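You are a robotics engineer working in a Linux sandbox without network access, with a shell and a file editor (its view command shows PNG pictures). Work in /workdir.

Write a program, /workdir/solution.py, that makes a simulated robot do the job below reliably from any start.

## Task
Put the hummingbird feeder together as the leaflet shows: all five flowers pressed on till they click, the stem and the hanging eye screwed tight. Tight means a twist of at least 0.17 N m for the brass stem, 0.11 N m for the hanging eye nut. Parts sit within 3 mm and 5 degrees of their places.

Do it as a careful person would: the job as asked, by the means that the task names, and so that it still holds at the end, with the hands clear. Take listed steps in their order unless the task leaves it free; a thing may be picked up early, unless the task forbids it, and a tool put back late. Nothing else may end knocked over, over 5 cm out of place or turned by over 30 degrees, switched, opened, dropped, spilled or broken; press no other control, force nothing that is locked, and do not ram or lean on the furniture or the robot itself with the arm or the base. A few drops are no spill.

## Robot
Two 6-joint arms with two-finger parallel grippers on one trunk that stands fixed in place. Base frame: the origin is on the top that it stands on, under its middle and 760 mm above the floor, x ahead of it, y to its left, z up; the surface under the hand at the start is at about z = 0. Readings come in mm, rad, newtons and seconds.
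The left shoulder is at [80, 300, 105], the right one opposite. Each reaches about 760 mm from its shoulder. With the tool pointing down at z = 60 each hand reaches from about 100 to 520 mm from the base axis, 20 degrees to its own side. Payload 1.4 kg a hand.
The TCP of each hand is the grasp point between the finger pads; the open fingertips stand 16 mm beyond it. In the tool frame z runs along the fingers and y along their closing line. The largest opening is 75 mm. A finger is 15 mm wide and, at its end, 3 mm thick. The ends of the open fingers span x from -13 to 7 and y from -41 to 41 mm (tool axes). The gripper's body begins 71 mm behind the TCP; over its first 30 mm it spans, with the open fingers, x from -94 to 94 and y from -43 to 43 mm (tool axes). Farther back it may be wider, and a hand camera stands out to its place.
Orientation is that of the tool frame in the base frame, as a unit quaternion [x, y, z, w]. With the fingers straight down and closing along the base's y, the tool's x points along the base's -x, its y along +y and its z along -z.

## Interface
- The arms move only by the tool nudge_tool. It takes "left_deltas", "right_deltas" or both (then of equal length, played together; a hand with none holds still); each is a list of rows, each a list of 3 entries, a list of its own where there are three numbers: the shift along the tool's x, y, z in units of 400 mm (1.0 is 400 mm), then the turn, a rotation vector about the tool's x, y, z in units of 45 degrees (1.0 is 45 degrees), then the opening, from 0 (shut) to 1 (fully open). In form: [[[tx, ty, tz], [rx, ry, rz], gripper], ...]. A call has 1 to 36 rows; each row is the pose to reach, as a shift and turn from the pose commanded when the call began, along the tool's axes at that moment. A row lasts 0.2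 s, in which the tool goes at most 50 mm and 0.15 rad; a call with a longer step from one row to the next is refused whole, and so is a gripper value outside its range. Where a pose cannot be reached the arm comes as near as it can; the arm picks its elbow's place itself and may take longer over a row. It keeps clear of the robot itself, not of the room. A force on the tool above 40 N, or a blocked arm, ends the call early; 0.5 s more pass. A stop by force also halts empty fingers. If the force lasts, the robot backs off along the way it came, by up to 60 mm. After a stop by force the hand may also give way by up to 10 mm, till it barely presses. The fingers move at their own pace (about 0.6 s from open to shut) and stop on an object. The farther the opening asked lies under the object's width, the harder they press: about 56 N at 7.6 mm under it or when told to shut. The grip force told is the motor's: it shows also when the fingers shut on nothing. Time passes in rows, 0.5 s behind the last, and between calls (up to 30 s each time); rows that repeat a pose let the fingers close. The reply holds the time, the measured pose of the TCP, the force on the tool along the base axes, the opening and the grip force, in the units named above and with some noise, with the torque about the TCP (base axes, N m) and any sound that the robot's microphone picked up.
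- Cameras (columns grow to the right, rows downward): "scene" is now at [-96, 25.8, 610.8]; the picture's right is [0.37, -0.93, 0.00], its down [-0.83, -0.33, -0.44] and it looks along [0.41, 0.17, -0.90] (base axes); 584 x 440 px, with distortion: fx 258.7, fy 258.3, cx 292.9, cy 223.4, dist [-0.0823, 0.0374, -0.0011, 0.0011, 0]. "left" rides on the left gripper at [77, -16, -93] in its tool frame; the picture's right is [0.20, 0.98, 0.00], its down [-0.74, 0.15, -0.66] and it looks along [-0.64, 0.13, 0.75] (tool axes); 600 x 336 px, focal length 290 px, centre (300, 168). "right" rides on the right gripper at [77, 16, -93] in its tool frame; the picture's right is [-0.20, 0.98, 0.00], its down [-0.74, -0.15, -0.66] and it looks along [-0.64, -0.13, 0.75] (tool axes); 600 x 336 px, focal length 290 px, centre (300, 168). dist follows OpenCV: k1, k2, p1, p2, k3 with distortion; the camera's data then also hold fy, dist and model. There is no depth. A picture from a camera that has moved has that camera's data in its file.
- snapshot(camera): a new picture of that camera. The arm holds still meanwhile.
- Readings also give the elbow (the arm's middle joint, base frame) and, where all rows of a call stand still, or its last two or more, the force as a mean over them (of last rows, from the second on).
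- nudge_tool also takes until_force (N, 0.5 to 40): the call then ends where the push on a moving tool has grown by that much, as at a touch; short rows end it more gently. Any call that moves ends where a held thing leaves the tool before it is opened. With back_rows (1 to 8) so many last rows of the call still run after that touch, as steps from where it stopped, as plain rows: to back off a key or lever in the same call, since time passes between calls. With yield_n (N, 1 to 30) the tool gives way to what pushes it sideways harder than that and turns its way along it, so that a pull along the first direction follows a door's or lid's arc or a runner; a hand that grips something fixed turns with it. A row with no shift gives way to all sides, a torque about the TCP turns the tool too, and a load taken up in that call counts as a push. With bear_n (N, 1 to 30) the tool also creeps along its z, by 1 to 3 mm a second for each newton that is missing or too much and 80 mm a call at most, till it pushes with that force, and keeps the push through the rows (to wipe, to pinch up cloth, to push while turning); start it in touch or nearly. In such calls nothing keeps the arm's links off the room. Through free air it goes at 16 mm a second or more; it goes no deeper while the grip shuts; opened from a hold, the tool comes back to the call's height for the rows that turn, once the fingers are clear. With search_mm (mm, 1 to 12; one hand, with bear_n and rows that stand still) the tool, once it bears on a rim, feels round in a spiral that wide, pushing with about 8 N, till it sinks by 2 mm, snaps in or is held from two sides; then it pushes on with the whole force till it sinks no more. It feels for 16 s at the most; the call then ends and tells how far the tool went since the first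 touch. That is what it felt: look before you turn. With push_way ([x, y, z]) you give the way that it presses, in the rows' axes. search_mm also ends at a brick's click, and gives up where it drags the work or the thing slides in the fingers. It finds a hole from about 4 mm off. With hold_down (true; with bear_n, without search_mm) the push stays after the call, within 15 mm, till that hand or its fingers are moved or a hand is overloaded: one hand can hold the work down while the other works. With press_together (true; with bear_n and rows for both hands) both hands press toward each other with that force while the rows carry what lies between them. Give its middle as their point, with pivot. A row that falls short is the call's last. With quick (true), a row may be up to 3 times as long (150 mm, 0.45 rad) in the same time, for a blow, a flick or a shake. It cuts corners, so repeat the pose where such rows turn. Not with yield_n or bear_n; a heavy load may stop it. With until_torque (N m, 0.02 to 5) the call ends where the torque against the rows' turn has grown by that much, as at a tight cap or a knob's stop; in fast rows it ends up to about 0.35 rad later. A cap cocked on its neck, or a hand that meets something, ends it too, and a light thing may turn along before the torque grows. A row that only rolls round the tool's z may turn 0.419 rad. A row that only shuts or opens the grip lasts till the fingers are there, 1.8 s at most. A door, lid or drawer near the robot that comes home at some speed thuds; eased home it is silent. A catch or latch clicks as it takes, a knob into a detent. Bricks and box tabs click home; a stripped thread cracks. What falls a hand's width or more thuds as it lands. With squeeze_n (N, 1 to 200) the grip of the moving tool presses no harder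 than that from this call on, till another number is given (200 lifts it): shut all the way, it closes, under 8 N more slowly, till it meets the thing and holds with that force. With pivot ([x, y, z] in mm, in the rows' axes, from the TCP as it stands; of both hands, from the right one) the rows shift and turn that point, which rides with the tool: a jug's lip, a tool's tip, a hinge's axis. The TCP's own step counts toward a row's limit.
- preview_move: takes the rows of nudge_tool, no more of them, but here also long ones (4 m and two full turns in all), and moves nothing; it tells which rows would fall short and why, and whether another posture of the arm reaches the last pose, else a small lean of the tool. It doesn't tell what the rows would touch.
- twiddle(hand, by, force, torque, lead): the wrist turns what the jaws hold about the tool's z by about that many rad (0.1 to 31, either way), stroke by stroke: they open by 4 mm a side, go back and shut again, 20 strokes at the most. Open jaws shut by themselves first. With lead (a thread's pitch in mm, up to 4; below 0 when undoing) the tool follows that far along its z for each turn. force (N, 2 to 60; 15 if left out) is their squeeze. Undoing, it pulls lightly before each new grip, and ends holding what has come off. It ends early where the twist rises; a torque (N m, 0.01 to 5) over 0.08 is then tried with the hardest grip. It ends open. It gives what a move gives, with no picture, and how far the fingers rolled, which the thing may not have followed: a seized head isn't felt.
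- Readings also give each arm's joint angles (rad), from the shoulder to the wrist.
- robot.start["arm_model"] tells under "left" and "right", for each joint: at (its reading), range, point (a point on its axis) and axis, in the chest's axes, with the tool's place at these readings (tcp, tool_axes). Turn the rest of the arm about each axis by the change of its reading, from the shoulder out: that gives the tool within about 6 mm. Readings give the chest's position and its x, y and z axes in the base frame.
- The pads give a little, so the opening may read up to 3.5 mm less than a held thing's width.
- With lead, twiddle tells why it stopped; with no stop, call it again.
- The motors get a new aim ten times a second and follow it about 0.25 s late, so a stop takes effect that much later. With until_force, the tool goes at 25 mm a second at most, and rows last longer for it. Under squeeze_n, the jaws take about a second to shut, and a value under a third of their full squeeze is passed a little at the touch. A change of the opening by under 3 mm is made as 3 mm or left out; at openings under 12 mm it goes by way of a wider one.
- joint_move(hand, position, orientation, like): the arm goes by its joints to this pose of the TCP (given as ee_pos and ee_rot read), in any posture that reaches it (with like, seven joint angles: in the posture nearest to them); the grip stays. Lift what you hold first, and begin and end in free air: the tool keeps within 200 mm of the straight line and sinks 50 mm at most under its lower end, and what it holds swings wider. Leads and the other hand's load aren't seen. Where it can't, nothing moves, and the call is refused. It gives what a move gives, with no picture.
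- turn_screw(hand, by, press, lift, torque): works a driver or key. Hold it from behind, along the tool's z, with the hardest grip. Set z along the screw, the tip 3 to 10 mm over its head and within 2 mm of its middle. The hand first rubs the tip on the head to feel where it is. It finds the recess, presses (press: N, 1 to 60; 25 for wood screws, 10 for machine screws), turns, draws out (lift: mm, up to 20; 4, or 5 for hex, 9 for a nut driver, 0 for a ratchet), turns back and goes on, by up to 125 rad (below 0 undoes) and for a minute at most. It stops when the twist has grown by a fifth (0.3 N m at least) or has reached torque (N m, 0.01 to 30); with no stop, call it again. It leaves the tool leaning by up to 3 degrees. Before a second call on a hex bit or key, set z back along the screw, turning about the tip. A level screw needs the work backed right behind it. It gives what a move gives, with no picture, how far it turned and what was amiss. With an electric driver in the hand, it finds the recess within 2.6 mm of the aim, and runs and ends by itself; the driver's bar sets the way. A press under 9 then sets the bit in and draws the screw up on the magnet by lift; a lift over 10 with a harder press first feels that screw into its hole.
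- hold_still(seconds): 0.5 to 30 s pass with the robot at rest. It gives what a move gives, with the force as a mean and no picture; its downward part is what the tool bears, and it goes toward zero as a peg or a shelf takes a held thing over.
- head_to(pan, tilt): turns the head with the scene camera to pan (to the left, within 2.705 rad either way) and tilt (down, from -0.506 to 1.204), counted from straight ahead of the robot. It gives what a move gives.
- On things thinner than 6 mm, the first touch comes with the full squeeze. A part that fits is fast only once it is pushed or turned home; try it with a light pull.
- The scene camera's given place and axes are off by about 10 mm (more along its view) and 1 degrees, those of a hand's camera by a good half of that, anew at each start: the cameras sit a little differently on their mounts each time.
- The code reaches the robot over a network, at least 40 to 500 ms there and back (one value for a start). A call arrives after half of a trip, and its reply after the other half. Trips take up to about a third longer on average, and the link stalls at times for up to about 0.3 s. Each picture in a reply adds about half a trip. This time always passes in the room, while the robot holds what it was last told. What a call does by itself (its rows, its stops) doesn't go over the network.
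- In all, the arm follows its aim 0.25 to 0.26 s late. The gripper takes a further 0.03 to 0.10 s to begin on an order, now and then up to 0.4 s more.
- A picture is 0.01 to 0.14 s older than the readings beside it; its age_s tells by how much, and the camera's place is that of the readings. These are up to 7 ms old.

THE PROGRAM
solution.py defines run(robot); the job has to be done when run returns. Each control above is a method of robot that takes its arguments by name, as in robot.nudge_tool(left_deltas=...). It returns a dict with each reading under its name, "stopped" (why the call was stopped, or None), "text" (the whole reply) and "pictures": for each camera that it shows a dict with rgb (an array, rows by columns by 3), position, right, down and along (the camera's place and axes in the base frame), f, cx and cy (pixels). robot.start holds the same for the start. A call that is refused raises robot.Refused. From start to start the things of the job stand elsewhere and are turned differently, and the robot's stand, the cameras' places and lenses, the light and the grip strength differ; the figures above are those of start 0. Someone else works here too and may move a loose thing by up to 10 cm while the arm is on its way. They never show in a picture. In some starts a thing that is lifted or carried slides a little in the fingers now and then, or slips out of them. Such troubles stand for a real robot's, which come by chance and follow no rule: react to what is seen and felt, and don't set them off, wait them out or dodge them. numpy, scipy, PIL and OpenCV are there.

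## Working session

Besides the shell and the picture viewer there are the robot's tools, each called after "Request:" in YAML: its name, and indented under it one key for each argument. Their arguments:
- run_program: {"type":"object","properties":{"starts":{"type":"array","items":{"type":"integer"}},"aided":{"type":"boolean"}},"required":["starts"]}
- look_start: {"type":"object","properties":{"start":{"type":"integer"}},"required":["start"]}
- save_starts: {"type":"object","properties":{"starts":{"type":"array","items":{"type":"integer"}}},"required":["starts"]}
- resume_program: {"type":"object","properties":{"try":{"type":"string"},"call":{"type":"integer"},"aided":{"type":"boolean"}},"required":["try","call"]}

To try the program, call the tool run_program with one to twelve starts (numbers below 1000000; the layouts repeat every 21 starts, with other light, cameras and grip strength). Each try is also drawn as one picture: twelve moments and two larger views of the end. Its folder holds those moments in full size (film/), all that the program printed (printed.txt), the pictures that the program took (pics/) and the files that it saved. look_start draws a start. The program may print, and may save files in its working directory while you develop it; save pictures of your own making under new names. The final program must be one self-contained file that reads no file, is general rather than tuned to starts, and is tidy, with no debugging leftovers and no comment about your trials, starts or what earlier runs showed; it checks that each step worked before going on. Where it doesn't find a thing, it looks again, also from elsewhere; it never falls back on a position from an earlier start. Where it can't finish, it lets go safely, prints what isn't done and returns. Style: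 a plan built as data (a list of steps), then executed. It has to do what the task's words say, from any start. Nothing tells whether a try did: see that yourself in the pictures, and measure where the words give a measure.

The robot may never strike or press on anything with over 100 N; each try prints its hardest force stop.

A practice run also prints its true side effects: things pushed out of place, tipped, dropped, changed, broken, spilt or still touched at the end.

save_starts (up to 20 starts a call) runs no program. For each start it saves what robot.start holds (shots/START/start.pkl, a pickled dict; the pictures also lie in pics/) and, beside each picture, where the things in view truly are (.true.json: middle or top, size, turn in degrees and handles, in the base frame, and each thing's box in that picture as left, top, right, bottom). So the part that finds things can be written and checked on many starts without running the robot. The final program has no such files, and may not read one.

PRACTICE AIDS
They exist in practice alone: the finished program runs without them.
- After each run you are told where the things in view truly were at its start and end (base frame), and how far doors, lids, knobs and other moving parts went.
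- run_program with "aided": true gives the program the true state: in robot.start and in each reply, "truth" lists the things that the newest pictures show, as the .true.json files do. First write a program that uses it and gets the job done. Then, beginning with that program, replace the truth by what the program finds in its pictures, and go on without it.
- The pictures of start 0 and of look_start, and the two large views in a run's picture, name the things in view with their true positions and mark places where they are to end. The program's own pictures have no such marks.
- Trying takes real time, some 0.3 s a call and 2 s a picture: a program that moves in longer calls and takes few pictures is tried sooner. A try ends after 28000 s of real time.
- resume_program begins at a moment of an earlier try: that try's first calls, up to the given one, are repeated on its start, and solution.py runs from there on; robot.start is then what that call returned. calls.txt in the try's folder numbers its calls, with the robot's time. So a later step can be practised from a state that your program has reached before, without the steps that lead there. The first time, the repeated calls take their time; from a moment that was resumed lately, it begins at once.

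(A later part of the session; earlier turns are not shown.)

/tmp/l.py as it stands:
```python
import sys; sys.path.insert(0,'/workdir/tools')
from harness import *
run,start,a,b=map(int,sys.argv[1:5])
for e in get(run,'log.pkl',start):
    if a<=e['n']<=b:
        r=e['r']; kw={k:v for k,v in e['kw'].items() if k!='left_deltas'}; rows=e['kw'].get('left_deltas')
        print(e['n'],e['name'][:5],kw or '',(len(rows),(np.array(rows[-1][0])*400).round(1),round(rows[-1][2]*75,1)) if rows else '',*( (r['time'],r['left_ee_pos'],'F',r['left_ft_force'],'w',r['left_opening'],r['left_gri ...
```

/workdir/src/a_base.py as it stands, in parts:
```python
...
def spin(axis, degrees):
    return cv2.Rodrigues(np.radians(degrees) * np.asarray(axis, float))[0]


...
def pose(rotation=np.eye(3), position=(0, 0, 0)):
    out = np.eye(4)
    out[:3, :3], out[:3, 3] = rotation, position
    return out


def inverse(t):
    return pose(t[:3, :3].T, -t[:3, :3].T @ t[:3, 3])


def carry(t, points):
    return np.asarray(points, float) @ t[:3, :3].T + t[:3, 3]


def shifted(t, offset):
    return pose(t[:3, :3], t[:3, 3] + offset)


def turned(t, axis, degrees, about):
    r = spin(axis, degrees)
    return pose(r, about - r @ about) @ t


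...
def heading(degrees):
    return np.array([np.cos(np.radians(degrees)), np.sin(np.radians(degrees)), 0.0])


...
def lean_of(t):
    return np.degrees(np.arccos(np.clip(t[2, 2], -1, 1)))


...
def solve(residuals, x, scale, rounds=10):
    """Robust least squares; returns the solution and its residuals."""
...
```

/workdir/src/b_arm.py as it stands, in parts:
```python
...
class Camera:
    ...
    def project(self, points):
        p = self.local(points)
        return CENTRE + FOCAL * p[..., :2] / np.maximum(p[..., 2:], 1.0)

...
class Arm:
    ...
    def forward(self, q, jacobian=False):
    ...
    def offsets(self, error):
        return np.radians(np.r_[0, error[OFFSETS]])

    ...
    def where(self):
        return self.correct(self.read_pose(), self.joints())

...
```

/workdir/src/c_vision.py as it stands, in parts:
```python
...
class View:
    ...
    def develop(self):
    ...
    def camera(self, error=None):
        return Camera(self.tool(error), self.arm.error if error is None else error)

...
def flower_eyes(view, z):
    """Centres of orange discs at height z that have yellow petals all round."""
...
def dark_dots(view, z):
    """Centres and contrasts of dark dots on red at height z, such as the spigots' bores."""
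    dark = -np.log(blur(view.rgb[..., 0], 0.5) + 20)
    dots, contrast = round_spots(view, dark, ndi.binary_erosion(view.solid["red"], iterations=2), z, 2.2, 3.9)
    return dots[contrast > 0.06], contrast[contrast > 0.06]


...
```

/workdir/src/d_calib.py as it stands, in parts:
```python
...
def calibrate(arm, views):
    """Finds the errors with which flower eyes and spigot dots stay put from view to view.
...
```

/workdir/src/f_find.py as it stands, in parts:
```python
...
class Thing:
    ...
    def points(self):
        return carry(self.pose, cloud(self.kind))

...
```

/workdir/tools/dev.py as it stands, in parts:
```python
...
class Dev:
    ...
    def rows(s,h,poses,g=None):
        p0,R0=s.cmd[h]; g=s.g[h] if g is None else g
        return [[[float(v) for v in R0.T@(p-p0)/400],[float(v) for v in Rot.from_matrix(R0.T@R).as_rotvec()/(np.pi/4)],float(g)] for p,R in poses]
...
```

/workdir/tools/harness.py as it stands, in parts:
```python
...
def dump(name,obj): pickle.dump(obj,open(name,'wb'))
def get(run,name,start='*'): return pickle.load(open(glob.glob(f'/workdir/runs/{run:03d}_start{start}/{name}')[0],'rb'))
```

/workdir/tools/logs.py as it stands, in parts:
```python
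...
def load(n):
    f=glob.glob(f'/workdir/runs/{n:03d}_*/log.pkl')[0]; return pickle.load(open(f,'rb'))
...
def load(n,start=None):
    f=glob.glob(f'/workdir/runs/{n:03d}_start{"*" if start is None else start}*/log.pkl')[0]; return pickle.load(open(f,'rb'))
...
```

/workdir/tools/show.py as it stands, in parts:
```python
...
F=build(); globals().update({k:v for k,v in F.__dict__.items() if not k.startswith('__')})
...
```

```bash
cd /workdir; cut -c1-200 runs/030_start2/dev.txt | head -120
```

```text
[33] survey flower[265, 203, 4]l0; flower[265, 263, 4]l0; flower[326, 202, 4]l0; stem[419, 215, 13]l92; flower[265, 141, 4]l0; flower[320, 277, 4]l0; cover[291, 452, 0]l0; basin[333, -116, 1]l0; cup[3
[35]   fit pick basin s0.77 [ 336.6 -117.1    1. ] lean 0.0 yaw 0 marks  | basin[336, -116, 35]t0y100
[40] picked basin az -3 w 23.4 grip [ 0.2  0.  10.8]
[48]   fit sight_feeder basin s0.68 [187.7 -17.1   0. ] lean 0.0 yaw -8 marks  | basin[189, -16, 35]t0y91
[48]   fit inspect basin s0.68 [187.7 -17.1   0. ] lean 0.0 yaw -8 marks  | basin[189, -16, 35]t0y91
[48] DONE stand the basin within reach t 144.4 real 147 basin[189, -16, 35]t0y91 basin[189, -16, 35]t0y91
[50]   fit pick cover s0.70 [289.9 451.    0. ] lean 0.0 yaw 39 marks d3d2d1d0 | cover[293, 447, 15]t0y165
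[55] picked cover az 6 w 27.3 grip [-1.   0.   8.7]
[57]   fit sight_held cover s0.70 [293.   27.6  80.1] lean 0.3 yaw -69 marks d2d3d1d4d0 | cover[295, 25, 93]t1y57
[57]   held grip [-0.9  0.   8. ] axis [-0.2  -0.   -0.98]
[57]   fit sight_feeder basin s0.81 [184.  -18.4   0. ] lean 0.0 yaw -8 marks  | basin[189, -16, 35]t0y91
[60]   fit sight_held cover s0.71 [183.5 -15.9  72.2] lean 0.6 yaw -69 marks d2d3d1d0 | cover[186, -18, 83]t2y57
[60]   held grip [-0.9  0.   8. ] axis [-0.2  -0.01 -0.98]
[61]   home miss [-0.19 -0.22  0.51] bias [0. 0.] calls 1
[64] lower cover False height 63.6 (entry 69.0 rest 28.0) off [0. 0.] F [-1.0, 1.4, 21.9]
[65]   fit sight_held cover s0.73 [182.8 -19.   63.4] lean 2.8 yaw -69 marks d2d3d1d0 | cover[186, -20, 76]t3y57
[65]   held grip [-0.9  0.   8. ] axis [-0.21 -0.01 -0.98]
[65]   fit sight_feeder basin s0.00 [184.  -18.4   0. ] lean 0.0 yaw -8 marks  | basin[189, -16, 35]t0y91
[65] MISSED cover [ 0.1  -1.26 35.35]
[69]   fit sight_held cover s0.69 [289.7  25.5  79.5] lean 0.6 yaw -69 marks d2d3d1d4d0 | cover[292, 23, 92]t1y57
[69]   held grip [-0.9  0.   7.9] axis [-0.21 -0.   -0.98]
[69]   fit sight_feeder basin s0.86 [184.1 -17.8   0. ] lean 0.0 yaw -8 marks  | basin[189, -16, 35]t0y91
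[72]   fit sight_held cover s0.76 [184.  -16.5  71. ] lean 0.4 yaw -73 marks d2d3d1d0 | cover[186, -18, 82]t1y53
[72]   held grip [ 0.4 -0.  10.9] axis [-0.2  -0.   -0.98]
[74]   home miss [ 0.26 -0.03  0.88] bias [0.66 0.42] calls 2
[77] lower cover False height 62.9 (entry 69.0 rest 28.0) off [0. 0.] F [-2.1, 0.5, 22.4]
[78]   fit sight_held cover s0.75 [183.1 -17.1  62.9] lean 0.3 yaw -74 marks d2d3d1d0 | cover[186, -19, 76]t2y52
[78]   held grip [ 0.5  0.  10.5] axis [-0.25 -0.01 -0.97]
[78]   fit sight_feeder basin s0.00 [184.1 -17.8   0. ] lean 0.0 yaw -8 marks  | basin[189, -16, 35]t0y91
[78] MISSED cover [-1.09 -0.62 34.87]
[82]   fit sight_held cover s0.74 [289.6  28.   80.5] lean 3.4 yaw -74 marks d2d3d1d4d0 | cover[292, 25, 93]t4y52
[82]   held grip [ 0.5  0.  10.4] axis [-0.26 -0.01 -0.97]
[82]   fit sight_feeder basin s0.83 [184.3 -17.8   0. ] lean 0.0 yaw -8 marks  | basin[189, -16, 35]t0y91
[85]   fit sight_held cover s0.76 [184.6 -16.2  73.4] lean 0.2 yaw -74 marks d2d3d1d0 | cover[187, -18, 84]t2y52
[85]   held grip [ 0.5  0.  10.4] axis [-0.25 -0.01 -0.97]
[87]   home miss [ 0.33  0.12 -0.86] bias [0.68 0.95] calls 2
[90] lower cover False height 62.7 (entry 69.0 rest 28.0) off [ 0.6  -1.48] F [-1.3, 2.1, 22.3]
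[91]   fit sight_held cover s0.69 [184.2 -19.1  62.8] lean 1.5 yaw -75 marks d2d3d1 | cover[187, -21, 76]t2y51
[91]   held grip [ 0.6 -0.   9.7] axis [-0.33 -0.01 -0.94]
[91]   fit sight_feeder basin s0.00 [184.3 -17.8   0. ] lean 0.0 yaw -8 marks  | basin[189, -16, 35]t0y91
[91] MISSED cover [ 1.19 -0.54 34.83]
[95]   fit sight_held cover s0.66 [289.2  28.1  79.9] lean 5.1 yaw -76 marks d2d3d1d4 | cover[292, 24, 93]t6y50
[95]   held grip [0.6 0.  9.8] axis [-0.33 -0.01 -0.94]
[95]   fit sight_feeder basin s0.90 [184.2 -18.1   0. ] lean 0.0 yaw -8 marks  | basin[189, -16, 35]t0y91
[98]   fit sight_held cover s0.73 [183.  -16.   73.8] lean 0.3 yaw -79 marks d2d3 | cover[186, -18, 84]t2y47
[98]   held grip [1.3 0.  9.6] axis [-0.33 -0.01 -0.94]
[99]   home miss [ 0.04 -0.43  1.39] bias [0. 0.] calls 1
[102] lower cover False height 63.1 (entry 69.0 rest 28.0) off [-0.6   1.48] F [-3.5, 4.9, 23.1]
[103]   fit sight_held cover s0.65 [182.4 -15.7  62.5] lean 0.7 yaw -80 marks d2d3 | cover[185, -17, 76]t2y46
[103]   held grip [1.4 0.  9.4] axis [-0.36 -0.01 -0.93]
[103]   fit sight_feeder basin s0.00 [184.2 -18.1   0. ] lean 0.0 yaw -8 marks  | basin[189, -16, 35]t0y91
[103] MISSED cover [-2.93 -0.71 34.54]
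[107]   fit sight_held cover s0.72 [288.6  26.6  79.4] lean 2.1 yaw -79 marks d3d2d4 | cover[291, 24, 92]t3y47
[107]   held grip [1.3 0.  9.5] axis [-0.36 -0.01 -0.93]
[107]   fit sight_feeder basin s0.96 [183.8 -19.    0. ] lean 0.0 yaw -8 marks  | basin[189, -16, 35]t0y91
[110]   fit sight_held cover s0.66 [184.6 -17.1  75.8] lean 0.1 yaw -80 marks d2d3 | cover[187, -19, 86]t2y47
[110]   held grip [ 1.4 -0.   9.3] axis [-0.36 -0.01 -0.93]
[114]   home miss [-1.06 -0.04 -0.77] bias [0.42 0.36] calls 4
[117] lower cover False height 52.7 (entry 69.0 rest 28.0) off [1.48 0.6 ] F [0.1, -2.7, 10.1]
[118]   fit sight_held cover s0.00 [189.2 -48.1  46.2] lean 7.7 yaw -80 marks  | cover[196, -43, 66]t23y38
[118] TROUBLE the cover is not seen in the fingers in do>set_on>sight_held | taken
[122]   fit sight_held cover s0.00 [291.1  25.   81. ] lean 0.2 yaw -80 marks  | cover[290, 26, 97]t31y37
[122] TROUBLE the cover is not seen in the fingers in do>set_on>align_cover>sight_held | taken
[161]   fit sight_feeder basin s0.75 [179.4  -6.9   0. ] lean 0.0 yaw -8 marks  | basin[184, -7, 35]t0y92
[161] survey flower[326, 202, 0]l0; flower[265, 263, 4]l0; flower[266, 141, 4]l0; stem[419, 214, 17]l92; flower[320, 276, 4]l0; flower[265, 201, 4]l0; cover[299, 455, 0]l0; cup[392, 277, 0]l0 err [-0.
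[164]   fit pick cover s0.78 [297.8 453.7   0. ] lean 0.0 yaw 15 marks d3d2d1d0 | cover[301, 450, 15]t0y141
[169] picked cover az -17 w 27.6 grip [-0.5 -0.   8.5]
[171]   fit sight_held cover s0.72 [287.   34.3  81.1] lean 0.8 yaw -70 marks d2d3d1d4d0 | cover[289, 32, 94]t2y56
[171]   held grip [-1.3  0.   8.4] axis [-0.21 -0.01 -0.98]
[171]   fit sight_feeder basin s0.74 [179.6  -9.9   0. ] lean 0.0 yaw -8 marks  | basin[184, -7, 35]t0y92
[174]   fit sight_held cover s0.68 [179.4  -7.9  73.7] lean 0.4 yaw -70 marks d2d3d1d0 | cover[182, -10, 85]t2y56
[174]   held grip [-1.4  0.   8.4] axis [-0.21 -0.02 -0.98]
[178]   home miss [ 0.71  0.62 -0.7 ] bias [ 0.09 -0.31] calls 4
[181] lower cover False height 63.4 (entry 69.0 rest 28.0) off [0. 0.] F [-0.5, 2.7, 23.6]
[182]   fit sight_held cover s0.72 [177.7 -10.1  63. ] lean 2.1 yaw -70 marks d2d3d1d0 | cover[182, -11, 76]t2y56
[182]   held grip [-1.3  0.   8.3] axis [-0.22 -0.01 -0.97]
[182]   fit sight_feeder basin s0.00 [179.6  -9.9   0. ] lean 0.0 yaw -8 marks  | basin[184, -7, 35]t0y92
[182] MISSED cover [-0.55 -1.87 35.03]
[186]   fit sight_held cover s0.76 [286.3  32.   79.7] lean 1.2 yaw -70 marks d2d3d1d4d0 | cover[289, 29, 93]t1y56
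[186]   held grip [-1.3  0.   8.2] axis [-0.22 -0.01 -0.97]
[186]   fit sight_feeder basin s0.85 [179.8  -9.7   0. ] lean 0.0 yaw -8 marks  | basin[184, -7, 35]t0y92
[189]   fit sight_held cover s0.74 [178.9  -7.5  74.2] lean 0.4 yaw -70 marks d2d3d1d0 | cover[181, -10, 85]t2y56
[189]   held grip [-1.3  0.   8.2] axis [-0.22 -0.01 -0.97]
[192]   home miss [ 0.01 -0.33  1.16] bias [-0.26  0.76] calls 3
[195] lower cover False height 63.2 (entry 69.0 rest 28.0) off [0. 0.] F [-2.4, 2.5, 24.4]
[196]   fit sight_held cover s0.72 [178.6  -8.8  62.8] lean 2.3 yaw -70 marks d2d3d1d0 | cover[181, -10, 76]t2y56
[196]   held grip [-1.3 -0.   8.2] axis [-0.22 -0.01 -0.97]
[196]   fit sight_feeder basin s0.00 [179.8  -9.7   0. ] lean 0.0 yaw -8 marks  | basin[184, -7, 35]t0y92
[196] MISSED cover [-1.28 -0.78 34.8 ]
[200]   fit sight_held cover s0.75 [286.2  33.3  80. ] lean 0.4 yaw -70 marks d2d3d1d4d0 | cover[288, 30, 93]t1y56
[200]   held grip [-1.3  0.   8.2] axis [-0.22 -0.   -0.97]
[200]   fit sight_feeder basin s0.83 [180.3  -9.7   0. ] lean 0.0 yaw -8 marks  | basin[184, -7, 35]t0y92
[203]   fit sight_held cover s0.71 [180.3  -8.5  73.1] lean 0.4 yaw -70 marks d2d3d1d0 | cover[183, -10, 84]t2y56
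[203]   held grip [-1.3  0.   8.2] axis [-0.22 -0.01 -0.97]
[206]   home miss [ 0.09  0.01 -1.09] bias [0.01 0.01] calls 3
[209] lower cover False height 63.5 (entry 69.0 rest 28.0) off [ 0.58 -1.49] F [-1.3, 1.2, 24.5]
[210]   fit sight_held cover s0.72 [179.8 -11.5  63. ] lean 2.2 yaw -70 marks d2d3d1d0 | cover[182, -12, 76]t2y56
[210]   held grip [-1.3  0.   8.2] axis [-0.23 -0.   -0.97]
[210]   fit sight_feeder basin s0.00 [180.3  -9.7   0. ] lean 0.0 yaw -8 marks  | basin[184, -7, 35]t0y92
[210] MISSED cover [ 1.44 -1.09 35.05]
[214]   fit sight_held cover s0.75 [285.4  32.8  79.4] lean 0.8 yaw -70 marks d2d3d1d4d0 | cover[287, 30, 92]t1y56
[214]   held grip [-1.3  0.   8.2] axis [-0.23 -0.   -0.97]
[214]   fit sight_feeder basin s0.82 [180.1  -9.7   0. ] lean 0.0 yaw -8 marks  | basin[184, -7, 35]t0y92
[217]   fit sight_held cover s0.72 [181.4  -9.1  73.7] lean 0.4 yaw -69 marks d2d3d1d0 | cover[184, -11, 84]t2y57
[217]   held grip [-1.3  0.   8.2] axis [-0.23 -0.   -0.97]
[221]   home miss [ 0.58  0.37 -0.78] bias [0.37 0.19] calls 4
[224] lower cover False height 63.2 (entry 69.0 rest 28.0) off [-0.58  1.49] F [-1.6, 3.3, 24.3]
[225]   fit sight_held cover s0.75 [178.2  -8.6  62.8] lean 2.9 yaw -70 marks d2d3d1d0 | cover[181, -9, 76]t3y56
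[225]   held grip [-1.3  0.   8.2] axis [-0.23 -0.   -0.97]
[225]   fit sight_feeder basin s0.00 [180.1  -9.7   0. ] lean 0.0 yaw -8 marks  | basin[184, -7, 35]t0y92
[225] MISSED cover [-1.75 -1.35 34.85]
[229]   fit sight_held cover s0.76 [285.6  33.9  79.2] lean 0.5 yaw -70 marks d2d3d1d4d0 | cover[288, 32, 92]t1y56
[229]   held grip [-1.3  0.   8.1] axis [-0.23 -0.   -0.97]
[229]   fit sight_feeder basin s0.83 [179.8 -10.4   0. ] lean 0.0 yaw -8 marks  | basin[184, -7, 35]t0y92
[232]   fit sight_held cover s0.74 [180.2 -10.5  75.1] lean 0.4 yaw -70 marks d2d3d1d0 | cover[182, -12, 86]t2y56
[232]   held grip [-1.3  0.   8.2] axis [-0.23 -0.   -0.97]
[234]   home miss [-0.13  0.2   2.34] bias [0.5  0.74] calls 2
[237] lower cover False height 63.3 (entry 69.0 rest 28.0) off [1.49 0.58] F [-2.5, 1.7, 24.2]
[238]   fit sight_held cover s0.75 [180.9  -8.3  62.9] lean 2.4 yaw -70 marks d2d3d1d0 | cover[183, -9, 76]t2y56
[238]   held grip [-1.3  0.   8.2] axis [-0.23 -0.   -0.97]
```

```bash
cd /workdir; python3 /tmp/l.py 30 7 393 406; python3 - <<'EOF'
import glob,json,pickle
for f in sorted(glob.glob('/workdir/shots/*/start.pkl'))[:8]:
    s=pickle.load(open(f,'rb')); p=s['pictures']['left']; print(f.split('/')[-2],p['f'],p['cx'],p['cy'],[k for k in p if k not in('rgb',)],s['chest position'],s['chest axes'][0])
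import sys; sys.path.insert(0,'/workdir/tools')
from show import *
V=get(30,'views.pkl',7)
for t in V[40].truth: print(t)
print(len(V))
EOF
sed -n 1,60p tools/ba5.py
```

```text
393 snaps {'camera': 'left'}  taken
394 nudge  (2, array([1.2, 1.3, 4.7]), 0.0) 736.2 [200.7, -57.0, 132.6] F [2.6, -4.2, 6.1] w 20.5 54.1 
395 nudge {'until_torque': 0.12} (22, array([-0.2,  0.2,  1.6]), 0.0) 743.2 [202.2, -53.2, 132.0] F [-1.4, 3.2, 1.7] w 20.5 53.9 
396 nudge  (3, array([ -2.3,   1.6, -11.8]), 0.0) 744.4 [202.5, -53.4, 132.8] F [-1.2, 4.6, -4.2] w 20.5 54.7 
397 nudge  (3, array([0, 0, 0]), 35.0) 745.7 [202.5, -53.5, 132.9] F [0.7, 0.4, -0.8] w 34.6 0.0 
398 nudge  (29, array([2. , 4.4, 4.7]), 35.0) 752.1 [203.2, -58.6, 131.9] F [-2.7, 4.5, -2.9] w 34.6 0.2 
399 nudge {'squeeze_n': 200} (3, array([0, 0, 0]), 0.0) 753.5 [202.9, -57.8, 131.5] F [-1.7, 4.2, 0.4] w 20.5 53.8 
400 nudge  (3, array([ 1.4,  3.2, 12.2]), 0.0) 754.7 [203.1, -57.8, 131.0] F [-0.5, -2.7, 6.3] w 20.5 54.5 
401 nudge {'until_torque': 0.12} (33, array([ 4.7,  2.9, -0.7]), 0.0) 766.7 [201.6, -53.7, 130.0] F [-2.3, 5.2, 1.9] w 20.5 54.2 
402 nudge  (3, array([ -2.5,   1.9, -11.8]), 0.0) 767.9 [201.9, -54.1, 130.9] F [1.1, -0.8, 1.4] w 20.5 53.9 
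403 nudge  (3, array([0, 0, 0]), 35.0) 769.2 [201.8, -54.2, 130.7] F [-1.5, 2.5, -1.4] w 35.3 0.0 
404 nudge  (34, array([ 1.6,  4.4, -0.8]), 35.0) 776.7 [201.8, -58.2, 130.1] F [-2.1, 2.7, -0.2] w 35.3 0.1 
405 nudge {'squeeze_n': 200} (3, array([0, 0, 0]), 0.0) 778.0 [202.2, -58.2, 130.3] F [-0.9, -0.3, -0.2] w 20.5 54.2 
406 nudge  (3, array([ 1.4,  3.2, 12.2]), 0.0) 779.2 [202.3, -58.2, 129.8] F [0.7, -1.7, 6.4] w 20.5 54.1 
0 290.2 300.0 168.0 ['position', 'right', 'down', 'along', 'f', 'cx', 'cy', 'age_s'] [-0.0, 0.1, 105.0] [1.0, 0.0, 0.0]
1 290.2 300.0 168.0 ['position', 'right', 'down', 'along', 'f', 'cx', 'cy', 'age_s'] [0.2, -0.1, 105.0] [1.0, 0.0, 0.0]
10 290.2 300.0 168.0 ['position', 'right', 'down', 'along', 'f', 'cx', 'cy', 'age_s'] [0.1, -0.1, 104.9] [1.0, 0.0, 0.0]
11 290.2 300.0 168.0 ['position', 'right', 'down', 'along', 'f', 'cx', 'cy', 'age_s'] [-0.0, -0.0, 104.9] [1.0, 0.0, 0.0]
12 290.2 300.0 168.0 ['position', 'right', 'down', 'along', 'f', 'cx', 'cy', 'age_s'] [-0.0, -0.0, 105.0] [1.0, 0.0, 0.0]
13 290.2 300.0 168.0 ['position', 'right', 'down', 'along', 'f', 'cx', 'cy', 'age_s'] [-0.0, 0.1, 105.2] [1.0, 0.0, 0.0]
14 290.2 300.0 168.0 ['position', 'right', 'down', 'along', 'f', 'cx', 'cy', 'age_s'] [0.0, -0.0, 105.0] [1.0, 0.0, 0.0]
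15 290.2 300.0 168.0 ['position', 'right', 'down', 'along', 'f', 'cx', 'cy', 'age_s'] [0.2, 0.0, 105.1] [1.0, 0.0, 0.0]
{'name': 'feeder basin', 'centre': [184.0, -20.0, 35.0], 'size': [148.0, 148.0, 69.0], 'yaw': -111.0, 'tilt': 0, 'foot_top_z': [0.0, 69.0]}
{'name': 'feeder cover', 'centre': [183.0, -20.0, 43.0], 'size': [158.0, 158.0, 30.0], 'yaw': -152.0, 'tilt': 0, 'foot_top_z': [28.0, 58.0]}
{'name': 'ant moat cup', 'centre': [400.0, 237.0, 18.0], 'size': [46.0, 44.0, 28.0], 'yaw': -90.0, 'tilt': 0, 'foot_top_z': [4.0, 32.0]}
{'name': 'yellow flower port', 'centre': [268.0, 262.0, 13.0], 'size': [32.0, 32.0, 17.0], 'yaw': 0.0, 'tilt': 0, 'foot_top_z': [4.0, 21.0]}
{'name': 'yellow flower port', 'centre': [233.0, -11.0, 49.0], 'size': [32.0, 32.0, 17.0], 'yaw': -69.0, 'tilt': 0, 'foot_top_z': [40.0, 57.0]}
{'name': 'yellow flower port', 'centre': [268.0, 140.0, 13.0], 'size': [32.0, 32.0, 17.0], 'yaw': 0.0, 'tilt': 0, 'foot_top_z': [4.0, 21.0]}
{'name': 'yellow flower port', 'centre': [207.0, -65.0, 49.0], 'size': [32.0, 32.0, 17.0], 'yaw': -69.0, 'tilt': 0, 'foot_top_z': [40.0, 57.0]}
{'name': 'yellow flower port', 'centre': [328.0, 201.0, 13.0], 'size': [32.0, 32.0, 17.0], 'yaw': 0.0, 'tilt': 0, 'foot_top_z': [4.0, 21.0]}
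{'name': 'brass stem', 'centre': [400.0, 142.0, 53.0], 'size': [25.0, 25.0, 98.0], 'yaw': 0.0, 'tilt': 0, 'foot_top_z': [4.0, 102.0]}
{'name': 'hanging eye nut', 'centre': [330.0, 140.0, 24.0], 'size': [26.0, 24.0, 41.0], 'yaw': 0.0, 'tilt': 0, 'foot_top_z': [4.0, 45.0]}
{'name': 'tray of feeder parts', 'centre': [340.0, 202.0, 8.0], 'size': [210.0, 210.0, 16.0], 'yaw': -90.0, 'tilt': 0, 'foot_top_z': [0.0, 16.0]}
{'name': 'cup of rice', 'centre': [340.0, -330.0, 26.0], 'size': [165.0, 78.0, 52.0], 'yaw': 0.0, 'tilt': 0, 'foot_top_z': [0.0, 52.0], 'handles': [[389.0, -330.0, 50.0]]}
{'name': 'cream jug', 'centre': [500.0, -420.0, 73.0], 'size': [173.0, 120.0, 145.0], 'yaw': -160.0, 'tilt': 0, 'foot_top_z': [0.0, 145.0], 'handles': [[424.0, -447.0, 80.0]]}
{'name': 'walnut', 'centre': [298.0, -459.0, 23.0], 'size': [40.0, 32.0, 32.0], 'yaw': -150.0, 'tilt': 0, 'foot_top_z': [7.0, 39.0]}
{'name': 'walnut', 'centre': [334.0, -480.0, 23.0], 'size': [40.0, 32.0, 32.0], 'yaw': 90.0, 'tilt': 0, 'foot_top_z': [7.0, 39.0]}
{'name': 'nut bowl', 'centre': [310.0, -480.0, 21.0], 'size': [160.0, 156.0, 42.0], 'yaw': 0.0, 'tilt': 0, 'foot_top_z': [0.0, 42.0]}
253
import sys; sys.path.insert(0,'/workdir/tools')
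from ba4 import *
def rot(v,A,a): return v*np.cos(a)[:,None]+np.cross(A,v)*np.sin(a)[:,None]+A*((A*v).sum(1)*(1-np.cos(a)))[:,None]
PAR=dict(dq=(6,3.),cam=(3,8.),camr=(3,1.),base=(3,20.),baser=(3,1.),sag=(6,0.5),gain=(6,2.),tau=(6,0.5),f=(1,3.),cov=(3,0.4),dim=(3,1.),fl=(10,0.3))
for st in (7,12):
    O,th,K=pickle.load(open(f'/tmp/O{st}.pkl','rb'))
    for mode in ('dq','dq base','dq base sag','dq base tau','dq base sag tau','dq base sag tau baser','dq base sag tau gain'):
        names=mode.split()+['cam','camr','f','cov','dim','fl']; sig=np.concatenate([np.full(PAR[n][0],PAR[n][1]) for n in names])
        def unpack(x):
            p={n:np.zeros(PAR[n][0]) for n in PAR}; o=0
            for n in names: p[n]=x[o:o+PAR[n][0]]; o+=PAR[n][0]
            return p
        def res(x):
            p=unpack(x); X=world(th+np.r_[p['cov'],p['dim'],p['fl']])[O['idx']]
            b=np.array([60,300,0]); X=(X-b-p['base'])@Rot.from_rotvec(np.radians(p['baser'])).as_matrix()+b
            dq=np.radians(p['dq']+p['sag']*O['lev']+p['tau']*np.tanh(O['tau']/np.array([.3,.5,.5,.1,.1,.05])))+p['gain']/100*(O['q']-K.at)
            for i in range(6): X=O['P'][:,i]+rot(X-O['P'][:,i],O['A'][:,i],-dq[:,i])
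            Y=np.einsum('ni,nij->nj',X-O['c'],O['R']); Y=(Y-p['cam'])@Rot.from_rotvec(np.radians(p['camr'])).as_matrix()
            return np.r_[(np.array([299.5,167.5])+(290.2+p['f'])*Y[:,:2]/Y[:,2:]-O['uv']).ravel(),x/sig*0.5]
        x,r,H=lm(res,np.zeros(len(sig)),c=5); x,r,H=lm(res,x,c=1); p=unpack(x); e=np.abs(r[:-len(sig)])
        print(st,mode,'| med %.2f p90 %.2f'%(np.median(e),np.percentile(e,90)))
        if 'sag tau' in mode or mode=='dq base': print('    ',{n:p[n].round(2).tolist() for n in names if n!='fl'})
```

```bash
cd /workdir; cat > tools/obs.py <<'EOF'
"""landmark sightings with truth from aided runs"""
import sys; sys.path.insert(0,'/workdir/tools')
from show import *
def strip(v):
    for k in ('ratio','tint','channels','mask','solid','hidden'): v.__dict__.pop(k,None)
def collect(run,start):
    V=get(run,'views.pkl',start); err=V[-1].error; out=[]; shift=None
    for v in V:
        v.arm.error=err; v.develop(); c=v.camera(); rows=[]
        for t in v.truth or []:
            held=v.width<60
            if t['name'].endswith('port') and t['tilt']==0 and t['foot_top_z'][0] in (0,4,40):
                P=np.r_[t['centre'][:2],t['foot_top_z'][0]+EYE_Z]
                for e in flower_eyes(v,P[2]+1):
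                    if np.linalg.norm((e-P)[:2])<14: rows.append(('eye',P,c.project(e)))
            if t['name']=='feeder cover' and t['tilt']==0 and t['foot_top_z'][0] in (0,28):
                P=np.r_[t['centre'][:2],t['foot_top_z'][0]+SPIGOT_Z]
                for e in dark_dots(v,P[2]+1)[0]:
                    for k in range(5):
                        Q=P+51*heading(t['yaw']+90+72*k)
                        if np.linalg.norm((e-Q)[:2])<10: rows.append(('dot',Q,c.project(e)))
        strip(v)
        out.append(dict(n=v.n,tag=v.tag,q=v.q,read=v.read,width=v.width,rows=rows))
    return V[0].arm,err,out
if __name__=='__main__':
    for a in sys.argv[1:]:
        run,start=map(int,a.split(':')); r=collect(run,start); r[0].robot=None; dump(f'/tmp/obs{run}_{start}.pkl',r); print(a,len(r[2]),sum(len(o['rows']) for o in r[2]))
EOF
time python3 tools/obs.py 30:7 30:2 29:7; sed -n 1,50p tools/ba4.py | cut -c1-220 | grep -n "lev\|tau"
```

```text
30:7 253 434
30:2 154 194
29:7 54 146
37:    O={k:[] for k in 'c R P A q lev tau idx uv n'.split()}
40:        J=np.vstack([np.cross(A,pp-P).T,A.T]); tau=J.T@np.r_[r['left_ft_force'],np.array(r['left_moment'])*1000]/1000
42:        lev=np.array([sum(mass[j]*9.8e-3*-np.cross(A[i],com[j]-P[i])[2] for j in range(max(i,1),6)) for i in range(6)])
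44:            for k,val in zip('c R P A q lev tau idx uv n'.split(),(v['c'],v['R'],P,A,q,lev,tau,j,u,n)): O[k].append(val)
real	0m31.673s
user	0m31.054s
sys	0m0.390s
```

```bash
cd /workdir; sed -n 28,48p tools/ba4.py | cut -c1-250; cat > tools/ba6.py <<'EOF'
import sys; sys.path.insert(0,'/workdir/tools')
from show import *
def rot(v,A,a): return v*np.cos(a)[:,None]+np.cross(A,v)*np.sin(a)[:,None]+A*((A*v).sum(1)*(1-np.cos(a)))[:,None]
def frames(arm,q):
    t,P,A=np.eye(4),[],[]
    for point,axis,angle in zip(arm.points,arm.axes,np.degrees(q-arm.rest)):
        P.append(carry(t,point)); A.append(t[:3,:3]@axis); r=spin(axis,angle); t=t@pose(r,point-r@point)
    return np.array(P),np.array(A),t@arm.home
def table(name):
    arm,err,obs=pickle.load(open(f'/tmp/obs{name}.pkl','rb')); O={k:[] for k in 'P A q c R lev X uv n dot near reach tilt'.split()}
    for o in obs:
        P,A,T=frames(arm,o['q']); cam=o['read']@CAMERA_MOUNT
        com=[None,(P[1]+P[2])/2,(P[2]+P[3])/2,(P[3]+P[4])/2,(P[4]+P[5])/2,carry(T,[10,0,-100])]; mass=[0,1.2,1.0,.4,.4,.9]
        lev=np.array([sum(mass[j]*9.8e-3*-np.cross(A[i],com[j]-P[i])[2] for j in range(max(i,1),6)) for i in range(6)])
        for sort,X,uv in o['rows']:
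            for k,val in zip(O,(P,A,o['q'],cam[:3,3],cam[:3,:3],lev,X,uv,o['n'],sort=='dot','survey' not in o['tag'],np.linalg.norm(T[:2,3]-P[0,:2]),lean_of(T))): O[k].append(val)
    return arm,err,{k:np.array(v) for k,v in O.items()}
PAR=dict(dq=(6,3.),cam=(3,8.),camr=(3,1.),base=(3,20.),baser=(3,1.),sag=(6,0.5),gain=(6,2.),f=(1,3.),dim=(2,1.),pt=(18,3.),ax=(18,1.))
def predict(O,p,arm):
    X=O['X']+np.where(O['dot'],p['dim'][0],p['dim'][1])[:,None]*UP
    b=np.array([60,300,0]); X=(X-b-p['base'])@spin(p['baser'],1)+b
    dq=np.radians(p['dq']+p['sag']*O['lev'])+p['gain']/100*(O['q']-arm.rest)
    for i in range(6): X=O['P'][:,i]+rot(X-O['P'][:,i],O['A'][:,i],-dq[:,i])
    Y=np.einsum('ni,nij->nj',X-O['c'],O['R']); Y=(Y-p['cam'])@spin(p['camr'],1)
    return CENTRE+(FOCAL+p['f'])*Y[:,:2]/Y[:,2:]
def run_ba(O,arm,mode,err):
    names=mode.split(); sig=np.concatenate([np.full(PAR[n][0],PAR[n][1]) for n in names])
    def unpack(x):
        p={n:np.zeros(PAR[n][0]) for n in PAR}; o=0
        for n in names: p[n]=x[o:o+PAR[n][0]]; o+=PAR[n][0]
        return p
    res=lambda x:np.r_[(predict(O,unpack(x),arm)-O['uv']).ravel(),x/sig*0.5]
    x,r=solve(res,np.zeros(len(sig)),10,10); x,r=solve(res,x,1.5,20)
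    return unpack(x),r[:-len(sig)].reshape(-1,2)
if __name__=='__main__':
  for name in sys.argv[1:]:
    arm,err,O=table(name); print(name,'own',err)
    for mode in ('dq base cam camr','dq base cam camr sag','dq base cam camr baser','dq base cam camr sag baser dim f','dq base cam camr sag gain'):
        p,r=run_ba(O,arm,mode,err); e=np.linalg.norm(r,axis=1)
        print(mode,'| far med %.2f p90 %.2f near med %.2f p90 %.2f'%(*np.percentile(e[~O['near']],[50,90]),*np.percentile(e[O['near']],[50,90])))
        print('    ',{n:p[n].round(2).tolist() for n in mode.split()})
EOF
python3 tools/ba6.py 30_7 30_2 29_7
```

```text
        done=cost(r)-cost(rn)<1e-5*cost(r); x,r=xn,rn; lam/=10
        if done: break
    return x,r,H
if __name__=='__main__':
  for run,st,th in ((7,7,[321,417,-97]),(7,12,[309,429,-101])):
    th=np.r_[th,51,20.5,18.5,np.zeros(10)]
    L=load(run,st); S=snaps(L)
    if st==7: S+=snaps(load(5))+snaps(load(6))
    V=collect2(S,th); K=Kin(L[0]['r'],'left')
    O={k:[] for k in 'c R P A q lev tau idx uv n'.split()}
    for n,v in enumerate(V):
        r=v['s']['r']; q=np.array(r['left_joint angles'])[IDX]; pp,RR,P,A=K.fk(q,True)
        J=np.vstack([np.cross(A,pp-P).T,A.T]); tau=J.T@np.r_[r['left_ft_force'],np.array(r['left_moment'])*1000]/1000
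        com=[None,(P[1]+P[2])/2,(P[2]+P[3])/2,P[4],P[5],P[5]+RR[:,2]*50]; mass=[0,1.2,1.0,.4,.4,.7]
        lev=np.array([sum(mass[j]*9.8e-3*-np.cross(A[i],com[j]-P[i])[2] for j in range(max(i,1),6)) for i in range(6)])
        for j,u in zip(v['idx'],v['uv']):
            for k,val in zip('c R P A q lev tau idx uv n'.split(),(v['c'],v['R'],P,A,q,lev,tau,j,u,n)): O[k].append(val)
    O={k:np.array(v) for k,v in O.items()}; pickle.dump((O,th,K),open(f'/tmp/O{st}.pkl','wb')); print(len(V),len(O['n']))
30_7 own [-0.28  0.52 -0.77  1.05 -2.52  2.26  0.86 -0.99  3.27  0.41 -0.2  -0.06]
dq base cam camr | far med 1.19 p90 5.03 near med 1.67 p90 15.54
     {'dq': [0.13, 1.25, 0.53, -1.04, 0.67, -2.83], 'base': [0.43, -3.08, 4.89], 'cam': [0.02, 1.48, 1.16], 'camr': [0.35, -0.05, 0.27]}
dq base cam camr sag | far med 0.97 p90 5.25 near med 1.67 p90 15.81
     {'dq': [0.13, 0.39, -1.28, -0.54, 0.77, -2.69], 'base': [0.34, -3.76, 0.9], 'cam': [0.26, 1.89, 0.83], 'camr': [0.52, -0.12, 0.39], 'sag': [0.0, 0.05, 0.27, -0.31, 0.38, 0.09]}
dq base cam camr baser | far med 1.00 p90 4.11 near med 1.58 p90 15.93
     {'dq': [-0.05, 1.03, 0.59, -1.03, 0.59, -2.6], 'base': [0.43, -3.67, 0.41], 'cam': [0.77, 1.94, 1.43], 'camr': [0.48, -0.26, 0.42], 'baser': [-0.1, -1.04, 0.01]}
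dq base cam camr sag baser dim f | far med 0.89 p90 4.74 near med 1.53 p90 15.09
     {'dq': [-0.0, 0.35, -0.82, -0.79, 0.73, -2.53], 'base': [0.62, -4.32, -2.67], 'cam': [0.88, 2.72, 2.57], 'camr': [0.67, -0.29, 0.45], 'sag': [0.0, 0.05, 0.24, -0.31, 0.3, 0.45], 'baser': [-0.22, -1.11, -0.0], 'dim': [-0.34, 0.35], 'f': [-2.34]}
dq base cam camr sag gain | far med 0.93 p90 5.66 near med 1.58 p90 15.64
     {'dq': [0.21, 1.97, -2.86, 1.11, 0.86, -2.29], 'base': [0.07, -3.78, -2.49], 'cam': [1.34, -0.76, 4.55], 'camr': [0.41, -0.46, 0.54], 'sag': [0.0, -0.12, 0.25, -0.57, -0.01, 0.37], 'gain': [-0.1, 2.26, -0.15, -2.46, -1.89, 0.08]}
30_2 own [-0.14  0.54 -0.06  0.1  -1.75  1.77 -3.5   3.5   6.44 -0.54 -0.27 -0.38]
dq base cam camr | far med 0.78 p90 1.73 near med 1.15 p90 2.00
     {'dq': [0.1, -0.55, 1.74, -0.82, 0.09, -0.57], 'base': [4.86, -1.9, 1.67], 'cam': [-2.7, 5.14, 3.88], 'camr': [-1.09, -0.63, 0.56]}
dq base cam camr sag | far med 0.79 p90 1.61 near med 1.00 p90 2.02
     {'dq': [-0.0, -0.54, 1.8, -0.1, 0.04, -0.65], 'base': [4.94, -2.24, -4.53], 'cam': [-3.17, 7.81, 1.58], 'camr': [-1.24, -0.58, 0.6], 'sag': [0.0, 0.02, -0.13, -0.32, -0.63, 0.56]}
dq base cam camr baser | far med 0.74 p90 1.53 near med 1.02 p90 1.87
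     {'dq': [0.15, 0.57, 1.58, -0.96, 0.16, -0.45], 'base': [5.2, -1.8, 0.11], 'cam': [-2.37, 6.62, 3.55], 'camr': [-0.84, -0.72, 0.58], 'baser': [-0.01, -1.11, -0.02]}
dq base cam camr sag baser dim f | far med 0.72 p90 1.49 near med 0.92 p90 1.73
     {'dq': [0.07, 0.21, 1.69, -0.49, 0.12, -0.66], 'base': [5.21, -2.22, -3.76], 'cam': [-2.85, 8.09, 3.51], 'camr': [-1.08, -0.64, 0.5], 'sag': [0.0, 0.01, -0.07, -0.29, -0.51, 0.83], 'baser': [-0.12, -0.82, -0.01], 'dim': [-0.22, 0.22], 'f': [-2.2]}
dq base cam camr sag gain | far med 0.72 p90 1.51 near med 0.90 p90 1.87
     {'dq': [0.03, 1.05, 0.27, 0.49, 0.08, -0.58], 'base': [3.92, -2.14, -4.22], 'cam': [-2.78, 5.43, 4.18], 'camr': [-1.29, -0.67, 0.57], 'sag': [0.0, -0.15, -0.0, -0.42, -0.66, -0.25], 'gain': [-0.37, 2.32, 0.15, -1.03, -1.15, -0.19]}
29_7 own [ 0.04  0.51 -0.89  1.06 -2.58  2.94  1.21 -1.02  3.25  0.39 -0.34 -0.02]
dq base cam camr | far med 0.80 p90 7.77 near med 1.39 p90 13.43
     {'dq': [0.33, 1.08, 0.11, -0.58, 0.9, -2.64], 'base': [0.15, -3.3, 3.28], 'cam': [1.08, 0.28, 1.71], 'camr': [0.27, -0.21, 0.11]}
dq base cam camr sag | far med 0.72 p90 7.54 near med 1.33 p90 13.53
     {'dq': [0.34, 0.11, -0.73, -0.71, 1.0, -2.62], 'base': [0.1, -3.79, 2.17], 'cam': [0.92, 0.88, 1.86], 'camr': [0.56, -0.19, 0.15], 'sag': [0.0, 0.07, 0.21, -0.16, 0.27, -0.07]}
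dq base cam camr baser | far med 0.57 p90 7.51 near med 1.28 p90 13.21
     {'dq': [0.24, 0.92, 0.53, -0.92, 0.93, -2.93], 'base': [0.32, -3.77, 2.25], 'cam': [0.58, 1.44, 1.8], 'camr': [0.58, -0.04, -0.15], 'baser': [0.03, -0.64, -0.03]}
dq base cam camr sag baser dim f | far med 0.65 p90 7.26 near med 1.19 p90 13.29
     {'dq': [0.24, -0.0, -0.86, -1.24, 1.0, -2.72], 'base': [0.14, -4.24, 3.96], 'cam': [1.31, 0.14, 3.82], 'camr': [0.94, -0.23, 0.01], 'sag': [0.0, 0.08, 0.32, -0.03, 0.74, 0.02], 'baser': [-0.05, -0.7, -0.03], 'dim': [-0.2, 0.19], 'f': [-0.87]}
dq base cam camr sag gain | far med 0.71 p90 7.58 near med 1.31 p90 13.59
     {'dq': [0.33, 0.61, -1.11, 0.06, 1.01, -2.54], 'base': [0.33, -3.91, 1.48], 'cam': [1.16, -1.17, 4.26], 'camr': [0.4, -0.28, 0.17], 'sag': [0.0, 0.01, 0.15, -0.22, 0.02, 0.42], 'gain': [0.08, 0.71, -0.19, -1.3, -1.23, 0.13]}
```

```bash
cd /workdir; cat > /tmp/t12.py <<'EOF'
import sys; sys.path.insert(0,'/workdir/tools')
from ba6 import *
import collections
arm,err,O=table('30_7'); p,r=run_ba(O,arm,'dq base cam camr baser',err); e=np.linalg.norm(r,axis=1)
G=collections.defaultdict(list)
for X,n,ee,rr in zip(O['X'],O['n'],e,r): G[tuple(X.round().astype(int).tolist())].append((int(n),round(float(ee),1)))
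for k,v in G.items():
    bad=[a for a in v if a[1]>4]
    if bad: print(k,len(v),bad[:8])
EOF
python3 /tmp/t12.py
```

```text
(331, 367, 20) 8 [(10, 8.3), (18, 6.6)]
(372, 411, 20) 7 [(10, 7.1)]
(328, 201, 18) 61 [(552, 4.7)]
(284, 452, 20) 6 [(7, 10.7), (14, 9.3)]
(276, 392, 20) 7 [(12, 10.2)]
(191, 30, 48) 4 [(112, 6.0), (112, 24.0), (117, 19.8)]
(234, -12, 48) 7 [(126, 16.2), (126, 17.2), (128, 19.8)]
(208, -66, 48) 4 [(126, 15.3), (126, 12.1)]
(149, -58, 48) 5 [(126, 17.3), (128, 16.4)]
(234, -11, 48) 6 [(134, 22.8), (143, 16.2), (152, 16.3)]
(191, 31, 48) 1 [(154, 31.9)]
(190, 31, 48) 3 [(162, 31.5), (179, 13.3)]
(176, -15, 48) 30 [(199, 16.0), (233, 11.5), (250, 17.3), (254, 13.2), (262, 13.4), (289, 11.8), (291, 11.1), (311, 16.5)]
(196, -110, 48) 19 [(199, 4.2), (223, 13.6), (262, 9.1), (291, 7.7), (313, 14.7)]
(151, -70, 48) 19 [(199, 4.4), (199, 19.8), (231, 8.5), (233, 8.9), (260, 10.6), (262, 10.1), (289, 8.6), (321, 9.5)]
(153, -71, 48) 4 [(360, 11.9), (360, 15.4)]
(199, -110, 48) 4 [(387, 12.3)]
(201, -111, 48) 30 [(487, 8.7), (577, 8.9), (636, 7.4), (660, 8.7), (783, 8.3)]
(179, -16, 48) 2 [(747, 4.1)]
(201, -110, 48) 2 [(804, 12.0)]
```

```bash
cd /workdir; cat > /tmp/t13.py <<'EOF'
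import sys; sys.path.insert(0,'/workdir/tools')
from ba6 import *
def clean(O,arm,err):
    p,r=run_ba(O,arm,'dq base cam camr baser',err); k=np.linalg.norm(r,axis=1)<3.5
    return {a:b[k] for a,b in O.items()}
for name in ('30_7','30_2','29_7'):
    arm,err,O=table(name); O=clean(O,arm,err); print(name,len(O['n']))
    for mode in ('dq base cam camr','dq base cam camr sag','dq base cam camr baser','dq base cam camr sag baser'):
        p,r=run_ba(O,arm,mode,err); e=np.linalg.norm(r,axis=1)
        print('  ',mode,'| far rms %.2f near rms %.2f'%(np.sqrt((e[~O['near']]**2).mean()),np.sqrt((e[O['near']]**2).mean())),{n:p[n].round(2).tolist() for n in mode.split() if n in('baser','sag','base')})
from obs import strip
for d in sorted(glob.glob('/workdir/runs/02[78]_*')):
    arm,W,T=pickle.load(open(d+'/views.pkl','rb')); W=W[:14]
    print(d,type(T),len(T)); break
print(T[0] if isinstance(T,list) else list(T)[:3])
EOF
python3 /tmp/t13.py | cut -c1-400
```

```text
30_7 372
   dq base cam camr | far rms 1.32 near rms 1.76 {'base': [0.42, -3.18, 4.08]}
   dq base cam camr sag | far rms 1.14 near rms 1.73 {'base': [0.34, -3.83, -0.08], 'sag': [0.0, 0.05, 0.22, -0.34, 0.21, 0.21]}
   dq base cam camr baser | far rms 1.16 near rms 1.70 {'base': [0.4, -3.85, -0.6], 'baser': [-0.1, -1.11, 0.01]}
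   dq base cam camr sag baser | far rms 1.01 near rms 1.63 {'base': [0.35, -4.34, -3.12], 'sag': [0.0, 0.04, 0.18, -0.24, 0.27, 0.26], 'baser': [-0.07, -0.96, 0.01]}
30_2 185
   dq base cam camr | far rms 0.97 near rms 1.46 {'base': [4.9, -1.95, 1.46]}
   dq base cam camr sag | far rms 0.91 near rms 1.32 {'base': [4.99, -2.28, -4.55], 'sag': [0.0, 0.02, -0.12, -0.32, -0.62, 0.37]}
   dq base cam camr baser | far rms 0.90 near rms 1.23 {'base': [5.25, -1.85, -0.34], 'baser': [-0.03, -1.19, -0.02]}
   dq base cam camr sag baser | far rms 0.87 near rms 1.05 {'base': [5.38, -2.12, -5.5], 'sag': [0.0, 0.01, -0.08, -0.32, -0.58, 0.53], 'baser': [-0.07, -1.07, -0.01]}
29_7 124
   dq base cam camr | far rms 0.91 near rms 1.60 {'base': [0.23, -3.33, 3.73]}
   dq base cam camr sag | far rms 0.76 near rms 1.53 {'base': [0.08, -3.83, 3.41], 'sag': [0.0, 0.08, 0.25, -0.11, 0.42, 0.2]}
   dq base cam camr baser | far rms 0.71 near rms 1.54 {'base': [0.39, -3.73, 2.38], 'baser': [-0.02, -0.66, -0.03]}
   dq base cam camr sag baser | far rms 0.72 near rms 1.44 {'base': [0.13, -4.21, 3.79], 'sag': [0.0, 0.07, 0.29, -0.02, 0.7, 0.2], 'baser': [-0.0, -0.62, -0.03]}
/workdir/runs/027_start1 <class 'dict'> 13
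['basin', 'cover', 'cup']
```

```bash
cd /workdir; cat > /tmp/t14.py <<'EOF'
import sys; sys.path.insert(0,'/workdir/tools')
from show import *
from obs import strip
F.ERROR_SPREAD=np.r_[F.ERROR_SPREAD,1.0,1.0]
def correct(self, read, q, error=None):
    error = self.error if error is None else error
    true = self.forward(q + self.offsets(error)) @ inverse(self.forward(q)) @ read
    return shifted(turned(true,[error[12],error[13],0],1,self.points[0]), error[HEIGHT] * UP)
Arm.correct=correct
for d in sorted(glob.glob('/workdir/runs/02[78]_*')):
    arm,W,T=pickle.load(open(d+'/views.pkl','rb')); arm.error=np.zeros(14)
    n=calibrate(arm,W); print(d[-11:],len(W),n,arm.error,flush=True)
for run,st in ((30,7),(30,2)):
    V=get(run,'views.pkl',st)[:14]; arm=V[0].arm; arm.error=np.zeros(14)
    for v in V: v.develop()
    n=calibrate(arm,V); print(run,st,n,arm.error,flush=True)
EOF
time python3 /tmp/t14.py | cut -c1-400
```

```text
/027_start1 19 63 [ 0.42 -0.42  3.16 -0.07 -1.91 -3.66  5.06  3.38 11.01 -0.24 -0.06 -0.05 -0.2  -0.52]
/027_start2 19 57 [ 0.94 -0.01  0.35  0.33 -1.59 -0.72 -3.49  3.45  6.46 -0.56 -0.28 -0.38 -0.12 -1.23]
/027_start4 19 60 [ 0.94 -0.54 -2.58 -1.36 -0.65  0.28 -1.49 -3.38  0.56 -0.21 -0.53  0.24  0.05 -0.85]
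/028_start0 19 46 [ 0.28 -0.65  6.34 -1.12  1.21 -6.41 -2.25  5.15  6.36 -0.31 -0.19  0.4  -0.15 -0.1 ]
028_start14 19 64 [ 1.05 -0.91  1.87 -0.71  3.18 -3.31  1.23 -9.17  4.93  0.06 -0.16  0.03 -0.1  -1.04]
028_start16 19 63 [ 0.56 -0.58 -1.91  1.49 -0.19 -1.88 -3.13 -8.1  -0.46 -0.09 -0.04 -0.24 -0.15 -1.02]
028_start17 19 59 [ 0.92 -0.23  2.56 -0.12 -0.82 -3.29 -3.34 -2.74 16.9  -0.7   0.1   0.15  0.23 -1.09]
028_start19 19 63 [ 0.69 -0.51  2.06  0.43  0.41 -3.3   1.53  4.58 -5.56  0.17 -0.52 -0.41 -0.1  -0.97]
/028_start9 19 61 [ 1.25 -1.13  0.08  1.17 -2.46 -2.89 -3.33  5.54 -5.35 -0.07 -0.49  0.63 -0.18 -1.08]
30 7 34 [ 0.45  0.2  -0.57  1.32 -2.38  1.37  1.1  -0.96  3.26  0.43 -0.3  -0.03 -0.36 -0.65]
30 2 34 [ 0.94  0.52 -0.15  0.34 -1.62  1.9  -3.29  3.47  6.42 -0.56 -0.36 -0.36 -0.2  -1.17]
real	0m53.394s
user	1m7.001s
sys	0m0.407s
```

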